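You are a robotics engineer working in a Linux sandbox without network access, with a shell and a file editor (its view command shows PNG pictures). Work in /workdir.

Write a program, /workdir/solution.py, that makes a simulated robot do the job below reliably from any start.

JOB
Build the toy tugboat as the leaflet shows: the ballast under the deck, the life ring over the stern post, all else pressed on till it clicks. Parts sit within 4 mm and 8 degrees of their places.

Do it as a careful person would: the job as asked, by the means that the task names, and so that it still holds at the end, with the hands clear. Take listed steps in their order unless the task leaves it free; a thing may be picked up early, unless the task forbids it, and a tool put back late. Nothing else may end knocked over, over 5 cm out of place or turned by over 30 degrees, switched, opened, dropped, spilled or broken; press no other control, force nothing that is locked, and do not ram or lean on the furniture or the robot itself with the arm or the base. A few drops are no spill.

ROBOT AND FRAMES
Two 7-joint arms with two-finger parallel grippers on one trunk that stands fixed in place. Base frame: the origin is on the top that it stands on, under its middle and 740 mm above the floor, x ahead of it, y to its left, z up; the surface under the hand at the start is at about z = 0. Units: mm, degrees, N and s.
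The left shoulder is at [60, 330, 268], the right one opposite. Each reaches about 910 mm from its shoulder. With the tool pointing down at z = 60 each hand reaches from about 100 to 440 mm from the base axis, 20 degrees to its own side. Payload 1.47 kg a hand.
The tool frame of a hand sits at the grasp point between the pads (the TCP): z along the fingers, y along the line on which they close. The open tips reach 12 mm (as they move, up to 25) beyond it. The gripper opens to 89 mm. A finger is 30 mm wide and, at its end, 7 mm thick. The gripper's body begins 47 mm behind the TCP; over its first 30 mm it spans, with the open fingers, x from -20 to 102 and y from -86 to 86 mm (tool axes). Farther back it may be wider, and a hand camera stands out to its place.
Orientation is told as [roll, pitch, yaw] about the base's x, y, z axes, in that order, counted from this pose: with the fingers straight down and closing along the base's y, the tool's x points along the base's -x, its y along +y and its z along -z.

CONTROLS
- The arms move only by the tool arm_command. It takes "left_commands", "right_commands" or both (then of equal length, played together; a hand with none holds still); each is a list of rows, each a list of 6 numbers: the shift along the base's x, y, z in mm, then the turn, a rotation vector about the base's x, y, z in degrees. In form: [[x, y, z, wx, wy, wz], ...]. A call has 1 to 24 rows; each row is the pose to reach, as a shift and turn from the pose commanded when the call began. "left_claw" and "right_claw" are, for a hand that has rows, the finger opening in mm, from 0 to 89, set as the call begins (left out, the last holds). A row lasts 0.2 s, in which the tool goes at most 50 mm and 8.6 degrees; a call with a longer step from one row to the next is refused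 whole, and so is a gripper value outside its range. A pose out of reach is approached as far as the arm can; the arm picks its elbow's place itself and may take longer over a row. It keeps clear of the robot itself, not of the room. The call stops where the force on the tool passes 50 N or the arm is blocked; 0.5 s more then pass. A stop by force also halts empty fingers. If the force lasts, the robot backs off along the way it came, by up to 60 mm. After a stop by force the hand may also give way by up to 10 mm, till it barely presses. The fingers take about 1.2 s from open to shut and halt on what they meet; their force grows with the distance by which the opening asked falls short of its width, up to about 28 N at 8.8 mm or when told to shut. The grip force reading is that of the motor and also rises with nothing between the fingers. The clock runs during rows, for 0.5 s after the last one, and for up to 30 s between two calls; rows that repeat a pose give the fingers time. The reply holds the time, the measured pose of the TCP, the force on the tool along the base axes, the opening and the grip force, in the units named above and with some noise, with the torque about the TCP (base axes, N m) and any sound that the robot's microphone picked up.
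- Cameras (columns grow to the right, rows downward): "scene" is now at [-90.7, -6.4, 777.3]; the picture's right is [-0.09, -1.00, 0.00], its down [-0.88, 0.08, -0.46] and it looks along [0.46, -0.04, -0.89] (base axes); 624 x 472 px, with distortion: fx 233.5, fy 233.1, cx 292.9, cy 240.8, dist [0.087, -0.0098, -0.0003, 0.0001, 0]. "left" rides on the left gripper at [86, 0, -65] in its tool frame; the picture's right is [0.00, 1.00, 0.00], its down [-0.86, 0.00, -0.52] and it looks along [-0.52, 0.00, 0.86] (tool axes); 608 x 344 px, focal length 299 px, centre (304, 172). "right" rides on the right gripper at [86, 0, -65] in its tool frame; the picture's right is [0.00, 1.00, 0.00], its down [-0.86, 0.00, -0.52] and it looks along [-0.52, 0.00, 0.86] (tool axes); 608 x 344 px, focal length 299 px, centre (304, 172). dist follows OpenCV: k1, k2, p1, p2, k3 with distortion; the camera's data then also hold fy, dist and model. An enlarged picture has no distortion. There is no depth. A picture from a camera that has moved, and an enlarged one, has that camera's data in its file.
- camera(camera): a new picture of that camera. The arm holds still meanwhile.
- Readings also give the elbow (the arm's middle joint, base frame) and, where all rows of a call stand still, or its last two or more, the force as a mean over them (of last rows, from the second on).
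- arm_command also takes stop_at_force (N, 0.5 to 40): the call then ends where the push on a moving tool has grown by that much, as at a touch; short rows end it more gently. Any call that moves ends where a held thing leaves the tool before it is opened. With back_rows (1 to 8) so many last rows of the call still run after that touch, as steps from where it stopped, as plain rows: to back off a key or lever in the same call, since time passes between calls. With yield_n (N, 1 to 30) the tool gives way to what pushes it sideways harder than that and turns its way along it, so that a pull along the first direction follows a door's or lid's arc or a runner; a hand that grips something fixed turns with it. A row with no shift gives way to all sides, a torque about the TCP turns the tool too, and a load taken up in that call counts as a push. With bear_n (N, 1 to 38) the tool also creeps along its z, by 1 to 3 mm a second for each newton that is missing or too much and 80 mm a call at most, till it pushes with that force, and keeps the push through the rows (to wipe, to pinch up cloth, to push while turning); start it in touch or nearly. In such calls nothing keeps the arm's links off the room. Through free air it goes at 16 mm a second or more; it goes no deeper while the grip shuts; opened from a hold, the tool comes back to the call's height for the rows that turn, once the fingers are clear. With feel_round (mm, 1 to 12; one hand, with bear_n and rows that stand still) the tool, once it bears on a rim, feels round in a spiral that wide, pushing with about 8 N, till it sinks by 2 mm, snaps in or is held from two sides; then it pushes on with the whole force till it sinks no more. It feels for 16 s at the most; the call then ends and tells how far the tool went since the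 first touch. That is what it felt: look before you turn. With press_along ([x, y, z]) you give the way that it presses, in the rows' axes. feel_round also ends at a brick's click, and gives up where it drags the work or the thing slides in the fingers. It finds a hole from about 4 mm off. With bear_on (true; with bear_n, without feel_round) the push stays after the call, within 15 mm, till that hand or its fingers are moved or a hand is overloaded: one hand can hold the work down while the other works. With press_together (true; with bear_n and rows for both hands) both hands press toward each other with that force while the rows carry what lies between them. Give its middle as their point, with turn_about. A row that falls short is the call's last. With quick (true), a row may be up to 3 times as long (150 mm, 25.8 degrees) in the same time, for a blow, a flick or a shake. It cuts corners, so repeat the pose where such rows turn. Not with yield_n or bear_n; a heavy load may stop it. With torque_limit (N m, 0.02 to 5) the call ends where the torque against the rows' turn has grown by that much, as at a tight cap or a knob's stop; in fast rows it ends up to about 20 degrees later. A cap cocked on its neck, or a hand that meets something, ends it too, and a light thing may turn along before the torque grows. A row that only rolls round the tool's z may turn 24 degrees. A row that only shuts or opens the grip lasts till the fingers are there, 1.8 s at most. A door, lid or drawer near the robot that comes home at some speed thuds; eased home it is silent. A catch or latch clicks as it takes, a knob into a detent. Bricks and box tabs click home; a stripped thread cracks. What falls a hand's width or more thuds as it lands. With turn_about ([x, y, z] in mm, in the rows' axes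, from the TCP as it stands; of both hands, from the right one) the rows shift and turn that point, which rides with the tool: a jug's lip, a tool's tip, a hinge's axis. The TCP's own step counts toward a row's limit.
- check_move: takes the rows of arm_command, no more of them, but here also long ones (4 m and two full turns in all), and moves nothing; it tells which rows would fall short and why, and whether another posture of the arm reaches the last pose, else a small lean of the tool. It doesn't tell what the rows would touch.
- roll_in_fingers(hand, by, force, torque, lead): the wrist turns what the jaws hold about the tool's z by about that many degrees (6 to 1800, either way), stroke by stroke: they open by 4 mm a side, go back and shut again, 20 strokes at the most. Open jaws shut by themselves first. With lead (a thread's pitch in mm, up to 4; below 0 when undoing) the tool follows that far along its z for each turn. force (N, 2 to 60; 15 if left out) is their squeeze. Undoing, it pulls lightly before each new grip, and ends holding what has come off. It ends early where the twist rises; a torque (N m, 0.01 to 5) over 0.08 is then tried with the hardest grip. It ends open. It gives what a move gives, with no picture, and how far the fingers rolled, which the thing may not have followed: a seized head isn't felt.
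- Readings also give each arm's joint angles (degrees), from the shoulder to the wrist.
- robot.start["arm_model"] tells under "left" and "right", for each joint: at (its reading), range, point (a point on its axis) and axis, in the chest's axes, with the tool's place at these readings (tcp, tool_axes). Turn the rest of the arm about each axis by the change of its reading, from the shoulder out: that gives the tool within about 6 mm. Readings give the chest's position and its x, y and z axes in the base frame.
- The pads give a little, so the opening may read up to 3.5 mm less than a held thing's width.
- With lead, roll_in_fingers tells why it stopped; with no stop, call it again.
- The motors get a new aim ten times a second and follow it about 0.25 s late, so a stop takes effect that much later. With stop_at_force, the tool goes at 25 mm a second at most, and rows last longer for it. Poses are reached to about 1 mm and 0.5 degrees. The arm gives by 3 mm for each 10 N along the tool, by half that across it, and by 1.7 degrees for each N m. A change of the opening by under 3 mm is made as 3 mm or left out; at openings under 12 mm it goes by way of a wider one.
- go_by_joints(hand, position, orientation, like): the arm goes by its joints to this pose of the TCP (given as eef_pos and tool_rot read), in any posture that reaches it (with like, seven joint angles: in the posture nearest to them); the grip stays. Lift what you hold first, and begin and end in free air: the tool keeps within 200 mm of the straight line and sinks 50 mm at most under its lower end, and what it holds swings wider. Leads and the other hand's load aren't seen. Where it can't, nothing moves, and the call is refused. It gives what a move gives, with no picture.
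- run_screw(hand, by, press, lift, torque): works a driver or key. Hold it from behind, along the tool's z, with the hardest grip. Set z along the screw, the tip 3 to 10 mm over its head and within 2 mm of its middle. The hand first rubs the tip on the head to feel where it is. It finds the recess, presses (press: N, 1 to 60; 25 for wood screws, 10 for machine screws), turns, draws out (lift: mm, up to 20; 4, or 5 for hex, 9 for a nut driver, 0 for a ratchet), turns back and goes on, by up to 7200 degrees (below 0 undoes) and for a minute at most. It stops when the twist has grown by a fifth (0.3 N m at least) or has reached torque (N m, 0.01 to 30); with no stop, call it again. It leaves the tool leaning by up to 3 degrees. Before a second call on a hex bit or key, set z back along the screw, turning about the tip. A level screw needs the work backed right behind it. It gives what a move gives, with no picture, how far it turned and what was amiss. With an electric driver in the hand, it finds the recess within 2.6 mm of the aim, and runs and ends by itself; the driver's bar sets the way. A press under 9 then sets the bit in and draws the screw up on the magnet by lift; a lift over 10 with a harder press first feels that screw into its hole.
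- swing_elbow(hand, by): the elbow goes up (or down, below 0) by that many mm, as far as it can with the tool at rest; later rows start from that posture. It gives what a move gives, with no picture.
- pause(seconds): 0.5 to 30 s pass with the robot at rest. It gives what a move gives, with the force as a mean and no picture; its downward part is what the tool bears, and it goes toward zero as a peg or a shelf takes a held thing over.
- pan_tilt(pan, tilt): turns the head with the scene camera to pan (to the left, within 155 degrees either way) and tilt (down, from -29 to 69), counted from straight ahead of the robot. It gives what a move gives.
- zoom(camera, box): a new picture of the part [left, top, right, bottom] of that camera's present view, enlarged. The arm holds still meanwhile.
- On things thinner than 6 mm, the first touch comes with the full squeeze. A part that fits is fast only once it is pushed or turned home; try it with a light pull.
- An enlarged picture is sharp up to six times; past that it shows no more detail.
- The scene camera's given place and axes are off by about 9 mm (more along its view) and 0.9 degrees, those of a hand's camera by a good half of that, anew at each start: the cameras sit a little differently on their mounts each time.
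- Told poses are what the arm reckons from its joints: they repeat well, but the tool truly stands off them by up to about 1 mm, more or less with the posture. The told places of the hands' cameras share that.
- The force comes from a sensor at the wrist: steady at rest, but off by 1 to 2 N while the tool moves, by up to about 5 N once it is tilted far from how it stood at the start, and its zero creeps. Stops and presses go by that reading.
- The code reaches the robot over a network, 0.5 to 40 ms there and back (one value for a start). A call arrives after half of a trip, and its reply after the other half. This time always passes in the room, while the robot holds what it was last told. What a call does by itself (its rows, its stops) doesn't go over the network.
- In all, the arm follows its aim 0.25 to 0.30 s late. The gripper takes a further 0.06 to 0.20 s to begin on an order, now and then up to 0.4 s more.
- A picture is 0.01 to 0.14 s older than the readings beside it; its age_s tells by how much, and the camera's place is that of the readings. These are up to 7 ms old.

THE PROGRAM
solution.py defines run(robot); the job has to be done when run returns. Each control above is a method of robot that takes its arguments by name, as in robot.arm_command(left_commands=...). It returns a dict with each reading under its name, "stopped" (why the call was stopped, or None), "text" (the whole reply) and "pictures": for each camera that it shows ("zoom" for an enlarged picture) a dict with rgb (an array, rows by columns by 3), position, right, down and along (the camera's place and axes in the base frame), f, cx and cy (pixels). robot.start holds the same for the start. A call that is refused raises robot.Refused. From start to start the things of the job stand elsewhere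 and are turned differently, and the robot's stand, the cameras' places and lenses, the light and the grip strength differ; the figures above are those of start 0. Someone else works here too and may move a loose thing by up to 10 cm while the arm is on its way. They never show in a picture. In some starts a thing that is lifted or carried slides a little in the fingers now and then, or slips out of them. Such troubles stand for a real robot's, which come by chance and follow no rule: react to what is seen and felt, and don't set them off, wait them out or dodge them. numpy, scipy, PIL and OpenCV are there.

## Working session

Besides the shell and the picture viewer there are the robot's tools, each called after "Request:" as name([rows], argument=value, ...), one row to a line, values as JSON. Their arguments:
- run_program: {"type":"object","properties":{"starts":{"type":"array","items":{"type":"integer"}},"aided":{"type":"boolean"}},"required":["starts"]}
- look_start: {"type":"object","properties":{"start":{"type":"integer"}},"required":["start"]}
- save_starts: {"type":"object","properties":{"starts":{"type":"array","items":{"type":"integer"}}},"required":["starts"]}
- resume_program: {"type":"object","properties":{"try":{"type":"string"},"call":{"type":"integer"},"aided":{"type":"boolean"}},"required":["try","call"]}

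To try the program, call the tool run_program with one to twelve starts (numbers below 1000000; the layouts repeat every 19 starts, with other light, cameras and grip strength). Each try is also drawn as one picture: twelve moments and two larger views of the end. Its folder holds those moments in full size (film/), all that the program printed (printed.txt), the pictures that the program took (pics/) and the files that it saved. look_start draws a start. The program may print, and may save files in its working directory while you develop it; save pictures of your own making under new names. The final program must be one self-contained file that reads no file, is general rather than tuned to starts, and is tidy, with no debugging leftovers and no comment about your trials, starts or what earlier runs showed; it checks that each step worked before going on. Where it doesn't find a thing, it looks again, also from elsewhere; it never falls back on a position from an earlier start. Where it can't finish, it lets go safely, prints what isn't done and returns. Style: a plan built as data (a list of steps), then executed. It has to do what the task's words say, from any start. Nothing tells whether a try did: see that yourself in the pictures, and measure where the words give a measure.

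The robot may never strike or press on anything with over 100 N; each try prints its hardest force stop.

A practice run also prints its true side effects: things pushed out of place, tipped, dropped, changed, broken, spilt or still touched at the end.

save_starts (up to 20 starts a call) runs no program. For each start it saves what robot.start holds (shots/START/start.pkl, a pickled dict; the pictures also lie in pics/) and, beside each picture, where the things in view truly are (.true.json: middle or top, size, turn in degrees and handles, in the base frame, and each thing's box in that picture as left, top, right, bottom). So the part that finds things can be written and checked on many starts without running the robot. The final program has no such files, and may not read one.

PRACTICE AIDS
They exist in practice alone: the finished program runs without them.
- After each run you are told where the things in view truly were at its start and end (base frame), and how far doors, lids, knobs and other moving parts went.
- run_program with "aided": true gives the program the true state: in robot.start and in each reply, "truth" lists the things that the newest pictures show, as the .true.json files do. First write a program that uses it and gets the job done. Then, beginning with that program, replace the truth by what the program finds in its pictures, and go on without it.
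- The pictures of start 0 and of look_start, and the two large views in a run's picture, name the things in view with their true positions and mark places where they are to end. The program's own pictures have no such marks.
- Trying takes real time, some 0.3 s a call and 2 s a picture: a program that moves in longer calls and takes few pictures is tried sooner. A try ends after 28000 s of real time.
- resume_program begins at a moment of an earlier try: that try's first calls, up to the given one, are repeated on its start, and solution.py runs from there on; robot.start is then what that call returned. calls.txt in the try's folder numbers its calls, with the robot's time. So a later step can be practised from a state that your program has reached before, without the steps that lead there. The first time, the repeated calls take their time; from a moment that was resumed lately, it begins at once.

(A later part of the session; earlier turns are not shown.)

```bash
cd /workdir && cat build.sh && wc -l src/*.py dev/hooks.py dev/dbg.py && cat src/10_geometry.py src/20_toy.py
```

```text
#!/bin/sh
# usage: build.sh [dev]
cd /workdir
if [ "$1" = dev ]; then cat src/[1-6]*.py dev/dbg.py dev/hooks.py > solution.py; else cat src/[1-6]*.py > solution.py; fi
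python3 -c "import solution" && rm -rf __pycache__
  158 src/10_geometry.py
   90 src/20_toy.py
  202 src/30_vision.py
   91 src/34_colours.py
   56 src/36_relief.py
   71 src/38_arm.py
  119 src/40_hand.py
  148 src/42_planning.py
   87 src/50_table.py
  418 src/60_job.py
   81 dev/hooks.py
   19 dev/dbg.py
 1540 total
"""Builds the toy tugboat as the leaflet shows. Units: mm, degrees, N."""
from dataclasses import dataclass
from functools import cached_property, lru_cache
from itertools import product

import cv2
import numpy as np
from scipy.ndimage import gaussian_filter1d
from scipy.spatial import ConvexHull
from scipy.spatial.transform import Rotation


# ---------------------------------------------------------------- geometry

def frame(position=(0, 0, 0), turn=(0, 0, 0)):
    """A 4 x 4 pose from a position and a rotation vector."""
    pose = np.eye(4)
    pose[:3, :3] = Rotation.from_rotvec(np.array(turn, float), degrees=True).as_matrix()
    pose[:3, 3] = position
    return pose


def level(x, y, z, yaw=0.0):
    return frame((x, y, z), (0, 0, yaw))


def inverse(pose):
    return np.linalg.inv(pose)


def carry(pose, points):
    """Points moved by a pose, or by each of many."""
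    points = np.asarray(points, float) @ np.swapaxes(pose[..., :3, :3], -1, -2)
    return points + (pose[:3, 3] if pose.ndim == 2 else pose[:, None, :3, 3])


def shifted(pose, shift):
    return frame(shift) @ pose


def raised(pose, height):
    return shifted(pose, (0, 0, height))


def turn_of(pose):
    return Rotation.from_matrix(pose[:3, :3]).as_rotvec(degrees=True)


def yaw_of(pose):
    return np.degrees(np.arctan2(pose[1, 0], pose[0, 0]))


def lean_of(pose):
    return np.degrees(np.arccos(np.clip(pose[2, 2], -1, 1)))


def distance(a, b):
    return np.linalg.norm(a[:3, 3] - b[:3, 3])


def angle_between(a, b):
    return np.linalg.norm(turn_of(inverse(a) @ b))


def grid(*axes):
    return np.stack(np.meshgrid(*axes, indexing="ij"), -1).reshape(-1, len(axes)).astype(float)


def unit(vectors):
    return vectors / np.maximum(np.linalg.norm(vectors, axis=-1, keepdims=True), 1e-9)


def circle(radius, x=0.0, corners=24):
    angles = np.arange(corners) * 2 * np.pi / corners
    return np.c_[x + radius * np.cos(angles), radius * np.sin(angles)]


def oblong(length, width, radius, x=0.0, y=0.0):
    arcs = []
    for k, (sx, sy) in enumerate([(1, 1), (-1, 1), (-1, -1), (1, -1)]):
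        angles = np.radians(90 * k + np.linspace(0, 90, 4))
        arcs.append(np.c_[x + sx * (length / 2 - radius) + radius * np.cos(angles),
                          y + sy * (width / 2 - radius) + radius * np.sin(angles)])
    return np.vstack(arcs)


def boat_line(stern, bow, width, shoulder):
    """The plan of hull and deck: a round stern and an elliptic bow."""
    fore, aft = np.radians(np.linspace(-90, 90, 15)), np.radians(np.linspace(90, 270, 11))
    half = width / 2
    return np.vstack([np.c_[shoulder + (bow - shoulder) * np.cos(fore), half * np.sin(fore)],
                      np.c_[stern + half + half * np.cos(aft), half * np.sin(aft)]])


class Solid:
    """A convex body through rings at rising heights. Its outline and its creases show in pictures."""

    def __init__(self, rings, creases=(), outlined=True):
        count, n = len(rings), len(rings[0][0])
        self.points = np.vstack([np.c_[ring, np.full(n, z)] for ring, z in rings])
        grid = self.points.reshape(count, n, 3)
        ahead = np.roll(grid, -1, 1)
        sides = unit(np.cross(ahead[:-1] - grid[1:], ahead[1:] - grid[:-1]).reshape(-1, 3))
        self.normals = np.vstack([sides, [[0, 0, -1], [0, 0, 1]]])
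        self.offsets = np.r_[(sides * grid[:-1].reshape(-1, 3)).sum(1), -rings[0][1], rings[-1][1]]
        edges, foot = [], (count - 1) * n
        for j in range(count):
            for i in range(n):
                k = j * n + i
                edges.append((k, j * n + (i + 1) % n, k - n if j else foot,
                              k if j < count - 1 else foot + 1, j in creases))
                if j < count - 1:
                    edges.append((k, k + n, j * n + (i - 1) % n, k, False))
        self.edges = np.array(edges, int)
        self.outlined = outlined

    def lines(self, eye):
        front = self.normals @ eye > self.offsets
        a, b = front[self.edges[:, 2]], front[self.edges[:, 3]]
        return self.points[self.edges[((a != b) & self.outlined) | ((a | b) & (self.edges[:, 4] > 0)), :2]]

    def hides(self, eye, points, margin):
        room = self.offsets + margin - self.normals @ eye
        rate = (points - eye) @ self.normals.T
        reach = room / np.where(np.abs(rate) < 1e-9, 1e-9, rate)
        return np.where(rate < 0, reach, 0).max(1) < np.minimum(np.where(rate >= 0, reach, 1).min(1), 1)


class Rim:
    """The edge of a hole in a face that looks up (side 1) or down (side -1). A hollow has a floor."""

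    def __init__(self, ring, z, side=1, floor=None):
        self.points, self.side, self.floor = np.c_[ring, np.full(len(ring), z)], side, floor

    def lines(self, eye):
        lines = np.stack([self.points, np.roll(self.points, -1, 0)], 1)
        return lines if (eye[2] - self.points[0, 2]) * self.side > 0 else lines[:0]


def solids(shape):
    return [body for body in shape if isinstance(body, Solid)]


def prism(ring, low, high, **options):
    return Solid([(ring, low), (ring, high)], **options)


def turned(profile, x=0.0, **options):
    return Solid([(circle(radius, x), z) for radius, z in profile], **options)


def peg(radius, low, high, x=0.0):
    return turned([(radius, low), (radius, high - 1.1), (radius - 1.1, high)], x)


def stud(length, width, low, high, x=0.0):
    return prism(oblong(length, width, 1, x), low, high, creases=(1,))


# ---------------------------------------------------------------- the toy
# A thing's frame lies in the middle of its foot, x toward the bow. The hull's lies under its well.

ONE_WAY, TWO_WAYS, ANY_WAY = (0,), (0, 180), tuple(range(0, 360, 15))
UPRIGHT, ON_END, ON_SIDE, UPSIDE_DOWN = (0, 0, 0), (0, 90, 0), (90, 0, 0), (180, 0, 0)
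TRAY_FLOOR = 4.3


@dataclass(frozen=True)
class Grip:
    """An upright strip of a part, from `low` to `high`, on which the pads may close at these yaws."""
    width: float
    low: float
    high: float
    yaws: tuple = ANY_WAY
    x: float = 0.0


@dataclass(frozen=True, eq=False)
class Thing:
    name: str
    shape: list
    tones: tuple
    same_at: tuple = ONE_WAY     # the yaws at which it is the same
    rests: tuple = (UPRIGHT,)    # the turns in which it can lie
    grips: tuple = ()
    seat: tuple = (0, 0, 0)      # its place on the hull
    entry: float = 0.0           # how high above its seat it meets what guides it there
    clicks: bool = True

    @cached_property
    def points(self):
        return np.vstack([body.points for body in solids(self.shape)])

    @cached_property
    def height(self):
        return self.points[:, 2].max()

    @cached_property
    def middle(self):
        return np.array([0, 0, self.height / 2])

    @cached_property
    def lyings(self):
        """Its poses at rest over the origin, but for those that only repeat another."""
        poses = []
        for rest in self.rests:
            lying = frame(turn=rest) @ frame(-self.middle)
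            lying = raised(lying, -carry(lying, self.points)[:, 2].min())
            on_axis = rest in (UPRIGHT, UPSIDE_DOWN)
            span = 360 // len(self.same_at) if on_axis else 360
            poses += [level(0, 0, 0, yaw) @ lying for yaw in range(0, span, 15)]
        return poses


TRAY = Thing("tray", [prism(oblong(230, 170, 13), 0, 11, creases=(1,)),
                      Rim(oblong(223, 163, 10), 11, floor=TRAY_FLOOR)], ("mint",), TWO_WAYS)
HULL = Thing("hull", [prism(boat_line(-96, 100, 84, 11), 33, 35.7, creases=(1,), outlined=False),
                      prism(boat_line(-94, 98, 82, 11), 0, 33, outlined=False),
                      Rim(oblong(60, 40, 0.05), 35.7, floor=16), peg(6, 35.7, 66, -64), peg(3.9, 35.7, 58, 58)],
             ("red",))
BALLAST = Thing("ballast", [Solid([(oblong(56, 36, 0.5), 0), (oblong(58, 38, 1.5), 1), (oblong(58, 38, 1.5), 7.5),
                                   (oblong(56, 36, 0.5), 8.5)]), peg(7, 8.5, 18.5)],
                ("grey",), TWO_WAYS, (UPRIGHT, ON_SIDE, UPSIDE_DOWN),
                (Grip(14, 10, 17.5), Grip(38, 1.2, 7.5, TWO_WAYS)), (0, 0, 16), 20, clicks=False)
DECK = Thing("deck", [prism(boat_line(-82, 80, 54, 9), 0, 8.3, creases=(1,)), Rim(circle(6.6, -64), 8.3),
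                      Rim(circle(4.5, 58), 8.3), peg(5.9, 8.3, 20, -32), stud(29.6, 21.6, 8.3, 14, 12)],
             ("wood", "pale"), ONE_WAY, (UPRIGHT,), (Grip(54, 1, 8.3, TWO_WAYS, -12),), (0, 0, 36.2), 30)
FUNNEL = Thing("funnel", [turned([(12, 0), (12, 42.2)]), peg(8, 42.2, 49)],
               ("yellow",), ANY_WAY, (UPRIGHT, ON_END, UPSIDE_DOWN), (Grip(24, 4, 42),), (-32, 0, 45), 12)
CABIN = Thing("cabin", [prism(oblong(48, 42, 4.6), 0, 26, creases=(1,)), stud(23.8, 15.7, 26, 32)],
              ("white",), TWO_WAYS, (UPRIGHT, ON_END, ON_SIDE, UPSIDE_DOWN),
              (Grip(42, 6, 26, TWO_WAYS), Grip(48, 6, 26, (90, 270))), (12, 0, 45), 6)
SAILOR = Thing("sailor", [turned([(9, 0), (9, 16.8), (5, 22)]), turned([(5, 22), (7, 26), (7, 31)], outlined=False),
                          turned([(7.4, 31), (8.3, 33.3), (7.3, 36)], creases=(2,))],
               ("navy", "white"), ANY_WAY, (UPRIGHT, ON_END), (Grip(18, 4, 16.8),), (58, 0, 45), 13)
RING = Thing("life ring", [turned([(13.8, 0), (16, 2.2), (16, 7.4), (13.8, 9.6)])],
             ("orange",), ANY_WAY, (UPRIGHT,), (Grip(31, 1.2, 7.4),), (-64, 0, 45), 21, clicks=False)
FUNNEL_TOP = Thing("funnel top", [turned([(13, 0), (13, 14)], creases=(1,)), Rim(circle(8.4), 14)],
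                   ("black",), ANY_WAY, (UPRIGHT, ON_END), (Grip(25.4, 2, 14),), (-32, 0, 87), 7)
WHEELHOUSE = Thing("wheelhouse", [prism(oblong(36, 34, 3.8), 0, 24, creases=(1,)), stud(24, 15.9, 24, 30)],
                   ("blue",), TWO_WAYS, (UPRIGHT, ON_END, ON_SIDE, UPSIDE_DOWN),
                   (Grip(34, 6, 24, TWO_WAYS), Grip(36, 6, 24, (90, 270))), (12, 0, 71), 6)
ROOF = Thing("roof", [prism(oblong(44, 40, 6), 0, 9.5, creases=(1,)), peg(3.9, 9.5, 18)],
             ("red",), TWO_WAYS, (UPRIGHT, ON_END, ON_SIDE),
             (Grip(40, 1.5, 9.5, TWO_WAYS), Grip(44, 1.5, 9.5, (90, 270))), (12, 0, 95), 6)
LAMP = Thing("lamp", [turned([(8, 0), (8, 15.5), (6.6, 20)], creases=(2,))],
             ("green",), ANY_WAY, (UPRIGHT, ON_END, UPSIDE_DOWN), (Grip(16, 3, 15.5),), (12, 0, 105), 8)
PARTS = (BALLAST, DECK, FUNNEL, CABIN, SAILOR, RING, FUNNEL_TOP, WHEELHOUSE, ROOF, LAMP)
```

```bash
cd /workdir && cat src/30_vision.py src/34_colours.py
```

```text
# ---------------------------------------------------------------- measuring in pictures

DOWN = np.diag([-1.0, 1.0, -1.0, 1.0])
CAMERA_MOUNT = np.array([[0, -0.856, -0.517, 86.2], [1, 0, 0, 0], [0, -0.517, 0.856, -64.0], [0, 0, 0, 1]])
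FINGER_WIDTH = 30.0


def finger_reach(gap):
    """How far the finger tips reach beyond the TCP; the fingers swing on links of 55 mm."""
    return np.sqrt(55.0 ** 2 - (gap / 2 - 9.0) ** 2) - 30.0


def finger_shapes(gap):
    """Both fingers in the tool's frame, a little larger than they are but for their pads."""
    tip = finger_reach(gap)
    return [Solid([(oblong(FINGER_WIDTH + 3, thick, 0.3, 0, side * (gap / 2 + 0.8 + thick / 2)), tip - back)
                   for thick, back in ((42, 75), (9, -1.5))]) for side in (-1, 1)]


class View:
    """A hand camera's picture. The hand's `mount` corrects the place that the robot tells."""

    def __init__(self, picture, hand):
        self.hand, self.gap = hand, hand.gap
        self.rgb = picture["rgb"]
        self.lab = cv2.cvtColor(self.rgb.astype(np.float32) / 255, cv2.COLOR_RGB2Lab)
        self.f, self.centre = picture["f"], np.array([picture["cx"], picture["cy"]]) - 0.5
        self.told = np.eye(4)
        self.told[:3, :3] = Rotation.from_matrix(
            np.c_[picture["right"], picture["down"], picture["along"]]).as_matrix()
        self.told[:3, 3] = picture["position"]
        self.tool = self.told @ inverse(CAMERA_MOUNT)

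    @property
    def pose(self):
        return self.told @ self.hand.mount

    @property
    def fingers(self):
        return finger_shapes(self.gap), self.tool

    def project(self, points):
        local = carry(inverse(self.pose), points)
        return local[..., :2] / np.maximum(local[..., 2:], 1.0) * self.f + self.centre

    def rays(self, pixels):
        flat = (np.asarray(pixels, float) - self.centre) / self.f
        return np.concatenate([flat, np.ones_like(flat[..., :1])], -1)

    def point_at(self, pixel, height):
        eye, ray = self.pose[:3, 3], self.pose[:3, :3] @ self.rays(pixel)
        return eye + ray * (height - eye[2]) / min(ray[2], -0.05)

    def inside(self, pixels, border=0):
        return ((pixels >= border) & (pixels <= np.array(self.rgb.shape[1::-1]) - 1 - border)).all(-1)

    def scale(self, pose):
        """Pixels to the millimetre at a thing."""
        return self.f / max(carry(inverse(self.pose), pose[:3, 3])[2], 60.0)

    def hidden(self, points, things, margin=0.3):
        hidden = np.zeros(len(points), bool)
        for shape, pose in things:
            back = inverse(pose)
            eye, local = carry(back, self.pose[:3, 3]), carry(back, points)
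            for body in solids(shape):
                hidden |= body.hides(eye, local, margin)
        return hidden

    def outline(self, shape, pose, others=(), step=1.5):
        """Points on a thing's visible edges, in its own frame, with their pixels and the edges' normals."""
        eye = carry(inverse(pose), self.pose[:3, 3])
        lines = np.vstack([body.lines(eye) for body in shape])
        ends = np.cumsum(np.linalg.norm(lines[:, 1] - lines[:, 0], axis=1))
        marks = np.arange(step / 2, ends[-1], step)
        index = np.searchsorted(ends, marks)
        along = unit(lines[index, 1] - lines[index, 0])
        points = lines[index, 1] - along * (ends[index] - marks)[:, None]
        placed = carry(pose, points)
        pixels = self.project(placed)
        normals = unit(self.project(carry(pose, points + 0.1 * along)) - pixels)[:, ::-1] * [1, -1]
        keep = (self.inside(pixels, 4) & ~self.hidden(placed, [(shape, pose)], -0.25)
                & ~self.hidden(placed, [self.fingers, *others]))
        return points[keep], pixels[keep], normals[keep]

    def edges(self, pixels, normals, reach):
        """How far along each normal the likeliest edge lies, and how clear it is (0: none)."""
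        steps = np.arange(-reach - 4, reach + 4.01, 0.5)
        profile = 0
        for side in (-1.5, 0, 1.5):
            grid = (pixels + side * normals[:, ::-1] * [1, -1])[:, None] + steps[:, None] * normals[:, None]
            profile = profile + cv2.remap(self.lab, grid.astype(np.float32), None, cv2.INTER_CUBIC,
                                          borderMode=cv2.BORDER_REPLICATE) / 3
        slope = 2 * np.linalg.norm(gaussian_filter1d(profile, 1.8, axis=1, order=1), axis=2)
        peaks = ((slope >= np.roll(slope, 1, 1)) & (slope > np.roll(slope, -1, 1))
                 & (np.abs(steps) <= reach) & (slope > 0.9))
        merit = peaks * np.sqrt(slope) * np.exp(-0.5 * (steps / (0.6 * reach)) ** 2)
        rows, best = np.arange(len(pixels)), np.clip(merit.argmax(1), 1, len(steps) - 2)
        before, at, after = (slope[rows, best + k] for k in (-1, 0, 1))
        offsets = steps[best] + 0.25 * (before - after) / np.minimum(before - 2 * at + after, -1e-6)
        clear = (merit.max(1) > 0) * np.minimum(at / 5, 1)
        return np.where(clear > 0, offsets, 0), clear

    def match(self, shape, pose, others, reach):
        """Model points with the planes of sight (camera axes) in which the picture shows their edges."""
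        points, pixels, normals = self.outline(shape, pose, others)
        if not len(points):
            return points, points, np.zeros(0)
        offsets, weights = self.edges(pixels, normals, max(1.5, reach * self.scale(pose)))
        found = pixels + offsets[:, None] * normals
        return points, unit(np.cross(self.rays(found), self.rays(found + normals[:, ::-1] * [1, -1]))), weights

    def align(self, shape, pose, others, reach):
        """The shift of up to `reach` mm, in pixels, that lays the most of an outline on edges, and its score."""
        _, pixels, normals = self.outline(shape, pose, others, step=2.0)
        if len(pixels) < 10:
            return np.zeros(2), 0.0
        shrink = min(1.0, 1.4 / self.scale(pose))
        small = cv2.GaussianBlur(cv2.resize(self.lab, None, fx=shrink, fy=shrink, interpolation=cv2.INTER_AREA),
                                 (0, 0), 0.8) * np.float32([0.6, 1, 1])
        span = int(reach * self.scale(pose) * shrink) + 1
        slopes = [np.pad(np.gradient(small, axis=axis), ((span, span + 1), (span, span + 1), (0, 0)))
                  for axis in (1, 0)]
        score = np.zeros((2 * span + 1, 2 * span + 1))
        for (u, v), (nu, nv) in zip(np.round((pixels + 0.5) * shrink - 0.5).astype(int), normals):
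            gu, gv = (slope[v:v + 2 * span + 1, u:u + 2 * span + 1] for slope in slopes)
            across = np.linalg.norm(gu * nu + gv * nv, axis=2) - np.linalg.norm(gu * nv - gv * nu, axis=2)
            score += np.tanh(across / 3)
        v, u = np.unravel_index(score.argmax(), score.shape)
        return (np.array([u, v]) - span) / shrink, score.max() / len(pixels)

    def slide(self, pose, shift, normal=(0, 0, 1)):
        """The pose moved within a plane so that it shifts by so many pixels."""
        eye = self.pose[:3, 3]
        ray = self.pose[:3, :3] @ self.rays(self.project(pose[:3, 3]) + shift)
        return shifted(pose, eye + ray * ((pose[:3, 3] - eye) @ normal) / (ray @ normal) - pose[:3, 3])


def motion_rows(planes, points, basis):
    """How the distances of points from planes grow as the points shift and turn in a basis."""
    axes = basis[:3, :3]
    return np.c_[planes @ axes, np.cross(points - basis[:3, 3], planes) @ axes * np.pi / 180]


def fit(views, shape, pose, spread, others=(), basis=None, prior=None, reaches=(2.5, 1.5, 1.0, 0.6), mount=None):
    """Fits a thing's edges to pictures. Gives its pose and the share of its outline that lies on edges.

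    `spread` tells how far it may be off `prior` along and about the axes of `basis`; with `mount`, the
    same for the camera on its hand, which is then corrected as well."""
    prior = pose if prior is None else prior
    basis = prior if basis is None else basis
    hand = views[0].hand
    stiffness = 1 / np.r_[spread, mount if mount is not None else np.full(6, 1e-4)] ** 2
    share = 0.0
    for reach in np.maximum(reaches, 1.0 / max(view.scale(pose) for view in views)):
        matches = [view.match(shape, pose, others, reach) for view in views]
        if sum(len(points) for points, _, _ in matches) < 12:
            return pose, 0.0
        for _ in range(4):
            moved = pose @ inverse(prior) @ basis
            rows, errors = [], []
            for view, (points, planes, _) in zip(views, matches):
                camera, placed = view.pose, carry(pose, points)
                planes = planes @ camera[:3, :3].T
                rows.append(np.c_[motion_rows(planes, placed, moved), -motion_rows(planes, placed, camera)])
                errors.append(((placed - camera[:3, 3]) * planes).sum(1))
            rows, errors = np.vstack(rows), np.concatenate(errors)
            clear = np.concatenate([weights for _, _, weights in matches])
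            weights = clear / (1 + (3 * errors / reach) ** 2) / 0.3 ** 2
            off = inverse(basis) @ moved
            strain = np.r_[off[:3, 3], turn_of(off), np.zeros(6)]
            if mount is not None:
                strain[6:] = np.r_[hand.mount[:3, 3], turn_of(hand.mount)]
            step = -np.linalg.solve(rows.T * weights @ rows + np.diag(stiffness),
                                    rows.T * weights @ errors + stiffness * strain)
            pose = moved @ frame(step[:3], step[3:6]) @ inverse(moved) @ pose
            if mount is not None:
                hand.mount = hand.mount @ frame(step[6:9], step[9:])
        share = np.mean((clear > 0) & (np.abs(errors) < 0.6 * reach))
    return pose, share


def measure(view, thing, pose, others, reach=8.0):
    """A thing's pose when it has slid or turned a little on what it rests on, and the share that fits."""
    pose = view.slide(pose, view.align(thing.shape, pose, others, reach)[0])
    middle = frame(carry(pose, thing.middle))
    spins = lean_of(pose) > 1 or len(thing.same_at) < 3
    fitted, share = fit([view], thing.shape, pose, [5, 5, 0.5, 0.15, 0.15, 5 if spins else 0.01], others, middle,
                        reaches=(4, 2.5, 1.5, 1.0, 0.6))
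    return level(*carry(fitted, thing.middle), yaw_of(fitted @ inverse(pose))) @ inverse(middle) @ pose, share


def measure_slip(view, thing, pose, others):
    """A held part's pose when it may have slid along the fingers, and the share that fits."""
    guesses = [shifted(pose, axis * slip) for slip in range(-14, 15) for axis in (view.tool[:3, 2], pose[:3, 2])]
    guesses.sort(key=lambda guess: -view.align(thing.shape, guess, others, 0.5)[1])
    basis = view.tool.copy()
    basis[:3, 3] = carry(pose, thing.middle)
    spread = [0.3, 0.2, 1.5, 0.2, 0.5, 2 if thing is BALLAST else 0.1]
    return max((fit([view], thing.shape, guess, spread, others, basis, reaches=(1.5, 1.0, 0.6))
                for guess in (pose, *guesses[:5:2])), key=lambda result: result[1])

# ---------------------------------------------------------------- telling things by their colour

# A tone is log(red / green), log(blue / green) and log(brightness), counted from the table's wood nearby.
TONES = {
    "wood": (0, 0, 0), "mint": (-0.32, 0.12, 0), "pale": (-0.12, 0.2, 0),
    "red": (1.0, 0.2, -0.5), "orange": (0.38, -0.52, -0.3), "yellow": (-0.03, -0.65, -0.1),
    "green": (-0.7, -0.2, -0.35), "blue": (-0.62, 0.57, -0.1), "navy": (-0.45, 0.71, -1.0),
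    "white": (-0.16, 0.29, 0.4), "grey": (-0.2, 0.34, -0.35), "black": (-0.26, 0.22, -1.1),
}


def colour_masks(view):
    """For each tone, the pixels of a whole picture that come nearest to it."""
    red, green, blue = np.moveaxis(np.log(cv2.GaussianBlur(view.rgb.astype(np.float32), (0, 0), 0.8) + 4), -1, 0)
    tones = np.dstack([red - green, blue - green, (red + green + blue) / 3])
    wood = np.float32([0.18, -0.32])
    for width in (0.06, 0.04, 0.03):
        likeness = np.exp(-0.5 * (((tones[..., :2] - wood) / width) ** 2).sum(2)) + 1e-12
        wood = np.clip((likeness[..., None] * tones[..., :2]).sum((0, 1)) / likeness.sum(), (0.1, -0.45), (0.3, -0.24))
    tones[..., :2] -= wood
    lit = sum(np.exp(-0.5 * (((tones[..., :2] - TONES[name][:2]) / 0.05) ** 2).sum(2)) for name in ("wood", "mint"))
    lit = (lit + 1e-4).astype(np.float32)
    tones[..., 2] -= cv2.GaussianBlur(lit * tones[..., 2], (0, 0), 20) / cv2.GaussianBlur(lit, (0, 0), 20)
    nearest = np.argmin([(((tones - tone) * [1, 1, 0.3]) ** 2).sum(2) for tone in TONES.values()], 0)
    return {name: nearest == k for k, name in enumerate(TONES)}


def morph(mask, operation, radius):
    size = 2 * max(1, round(radius)) + 1
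    return cv2.morphologyEx(mask.astype(np.uint8), operation, cv2.getStructuringElement(cv2.MORPH_ELLIPSE, (size, size))) > 0


def patches(mask, least):
    """The outlines of a mask's patches that cover at least so many pixels."""
    outlines, _ = cv2.findContours(mask.astype(np.uint8), cv2.RETR_EXTERNAL, cv2.CHAIN_APPROX_SIMPLE)
    return [outline for outline in map(cv2.convexHull, outlines) if cv2.contourArea(outline) >= least]


def centre_of(outline):
    moments = cv2.moments(outline)
    return np.array([moments["m10"], moments["m01"]]) / max(moments["m00"], 1e-6)


class Sight:
    """A whole picture sorted by colour. Its ground is the table with the trays and the hull."""

    def __init__(self, view):
        self.view, self.masks = view, colour_masks(view)
        ground = morph(self.masks["wood"] | self.masks["mint"] | self.masks["red"], cv2.MORPH_CLOSE, 2)
        _, labels, stats, _ = cv2.connectedComponentsWithStats(ground.astype(np.uint8))
        self.ground = ground & (stats[labels, cv2.CC_STAT_AREA] > ground.size / 10)
        self.scale = view.f / view.pose[2, 3]

    def filled(self, outlines):
        mask = np.zeros(self.ground.shape, np.uint8)
        for outline in outlines:
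            cv2.fillConvexPoly(mask, outline, 1)
        return mask > 0

    def mask_of(self, thing):
        mask = np.any([self.masks[tone] for tone in thing.tones], 0)
        if thing is DECK:
            trays = self.filled(patches(self.mask_of(TRAY), 6000 * self.scale ** 2))
            return morph(mask & trays, cv2.MORPH_OPEN, 6 * self.scale)
        if len(thing.tones) > 1:
            mask = morph(mask, cv2.MORPH_CLOSE, 7 * self.scale)
        return morph(mask, cv2.MORPH_OPEN, 1)

    def sightings(self, thing, floor):
        """Poses in which a thing would cover a patch of its colour on the ground, with scores; the best first."""
        view, mask, found = self.view, self.mask_of(thing), []
        for patch in patches(mask, 0.3 * np.prod(np.ptp(thing.points, axis=0)[1:]) * self.scale ** 2):
            inner = self.filled([patch])
            around = morph(inner, cv2.MORPH_DILATE, 2 + 7 * self.scale) & ~morph(inner, cv2.MORPH_DILATE, 2)
            trust = min(1.0, self.ground[around].mean() + 0.2) * min(1.0, mask[inner].mean() + 0.4)
            if trust < 0.6:
                continue
            patch = cv2.convexHull((patch.reshape(-1, 1, 2) + circle(1, corners=8)).reshape(-1, 2).astype(np.float32))
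            centre = centre_of(patch)
            place = view.point_at(centre, thing.height / 2)
            for lying in thing.lyings:
                pose = shifted(lying, (*place[:2], floor(place)))
                cover = cv2.convexHull(view.project(carry(pose, thing.points)).astype(np.float32))
                shift = centre - centre_of(cover)
                common, _ = cv2.intersectConvexConvex(cover + shift.astype(np.float32), patch)
                overlap = common / (cv2.contourArea(cover) + cv2.contourArea(patch) - common)
                score = trust * overlap * (1.0 if lean_of(pose) < 1 else 0.9)
                if score > 0.5:
                    found.append((score, view.slide(pose, shift)))
        return sorted(found, key=lambda sighting: -sighting[0])
```

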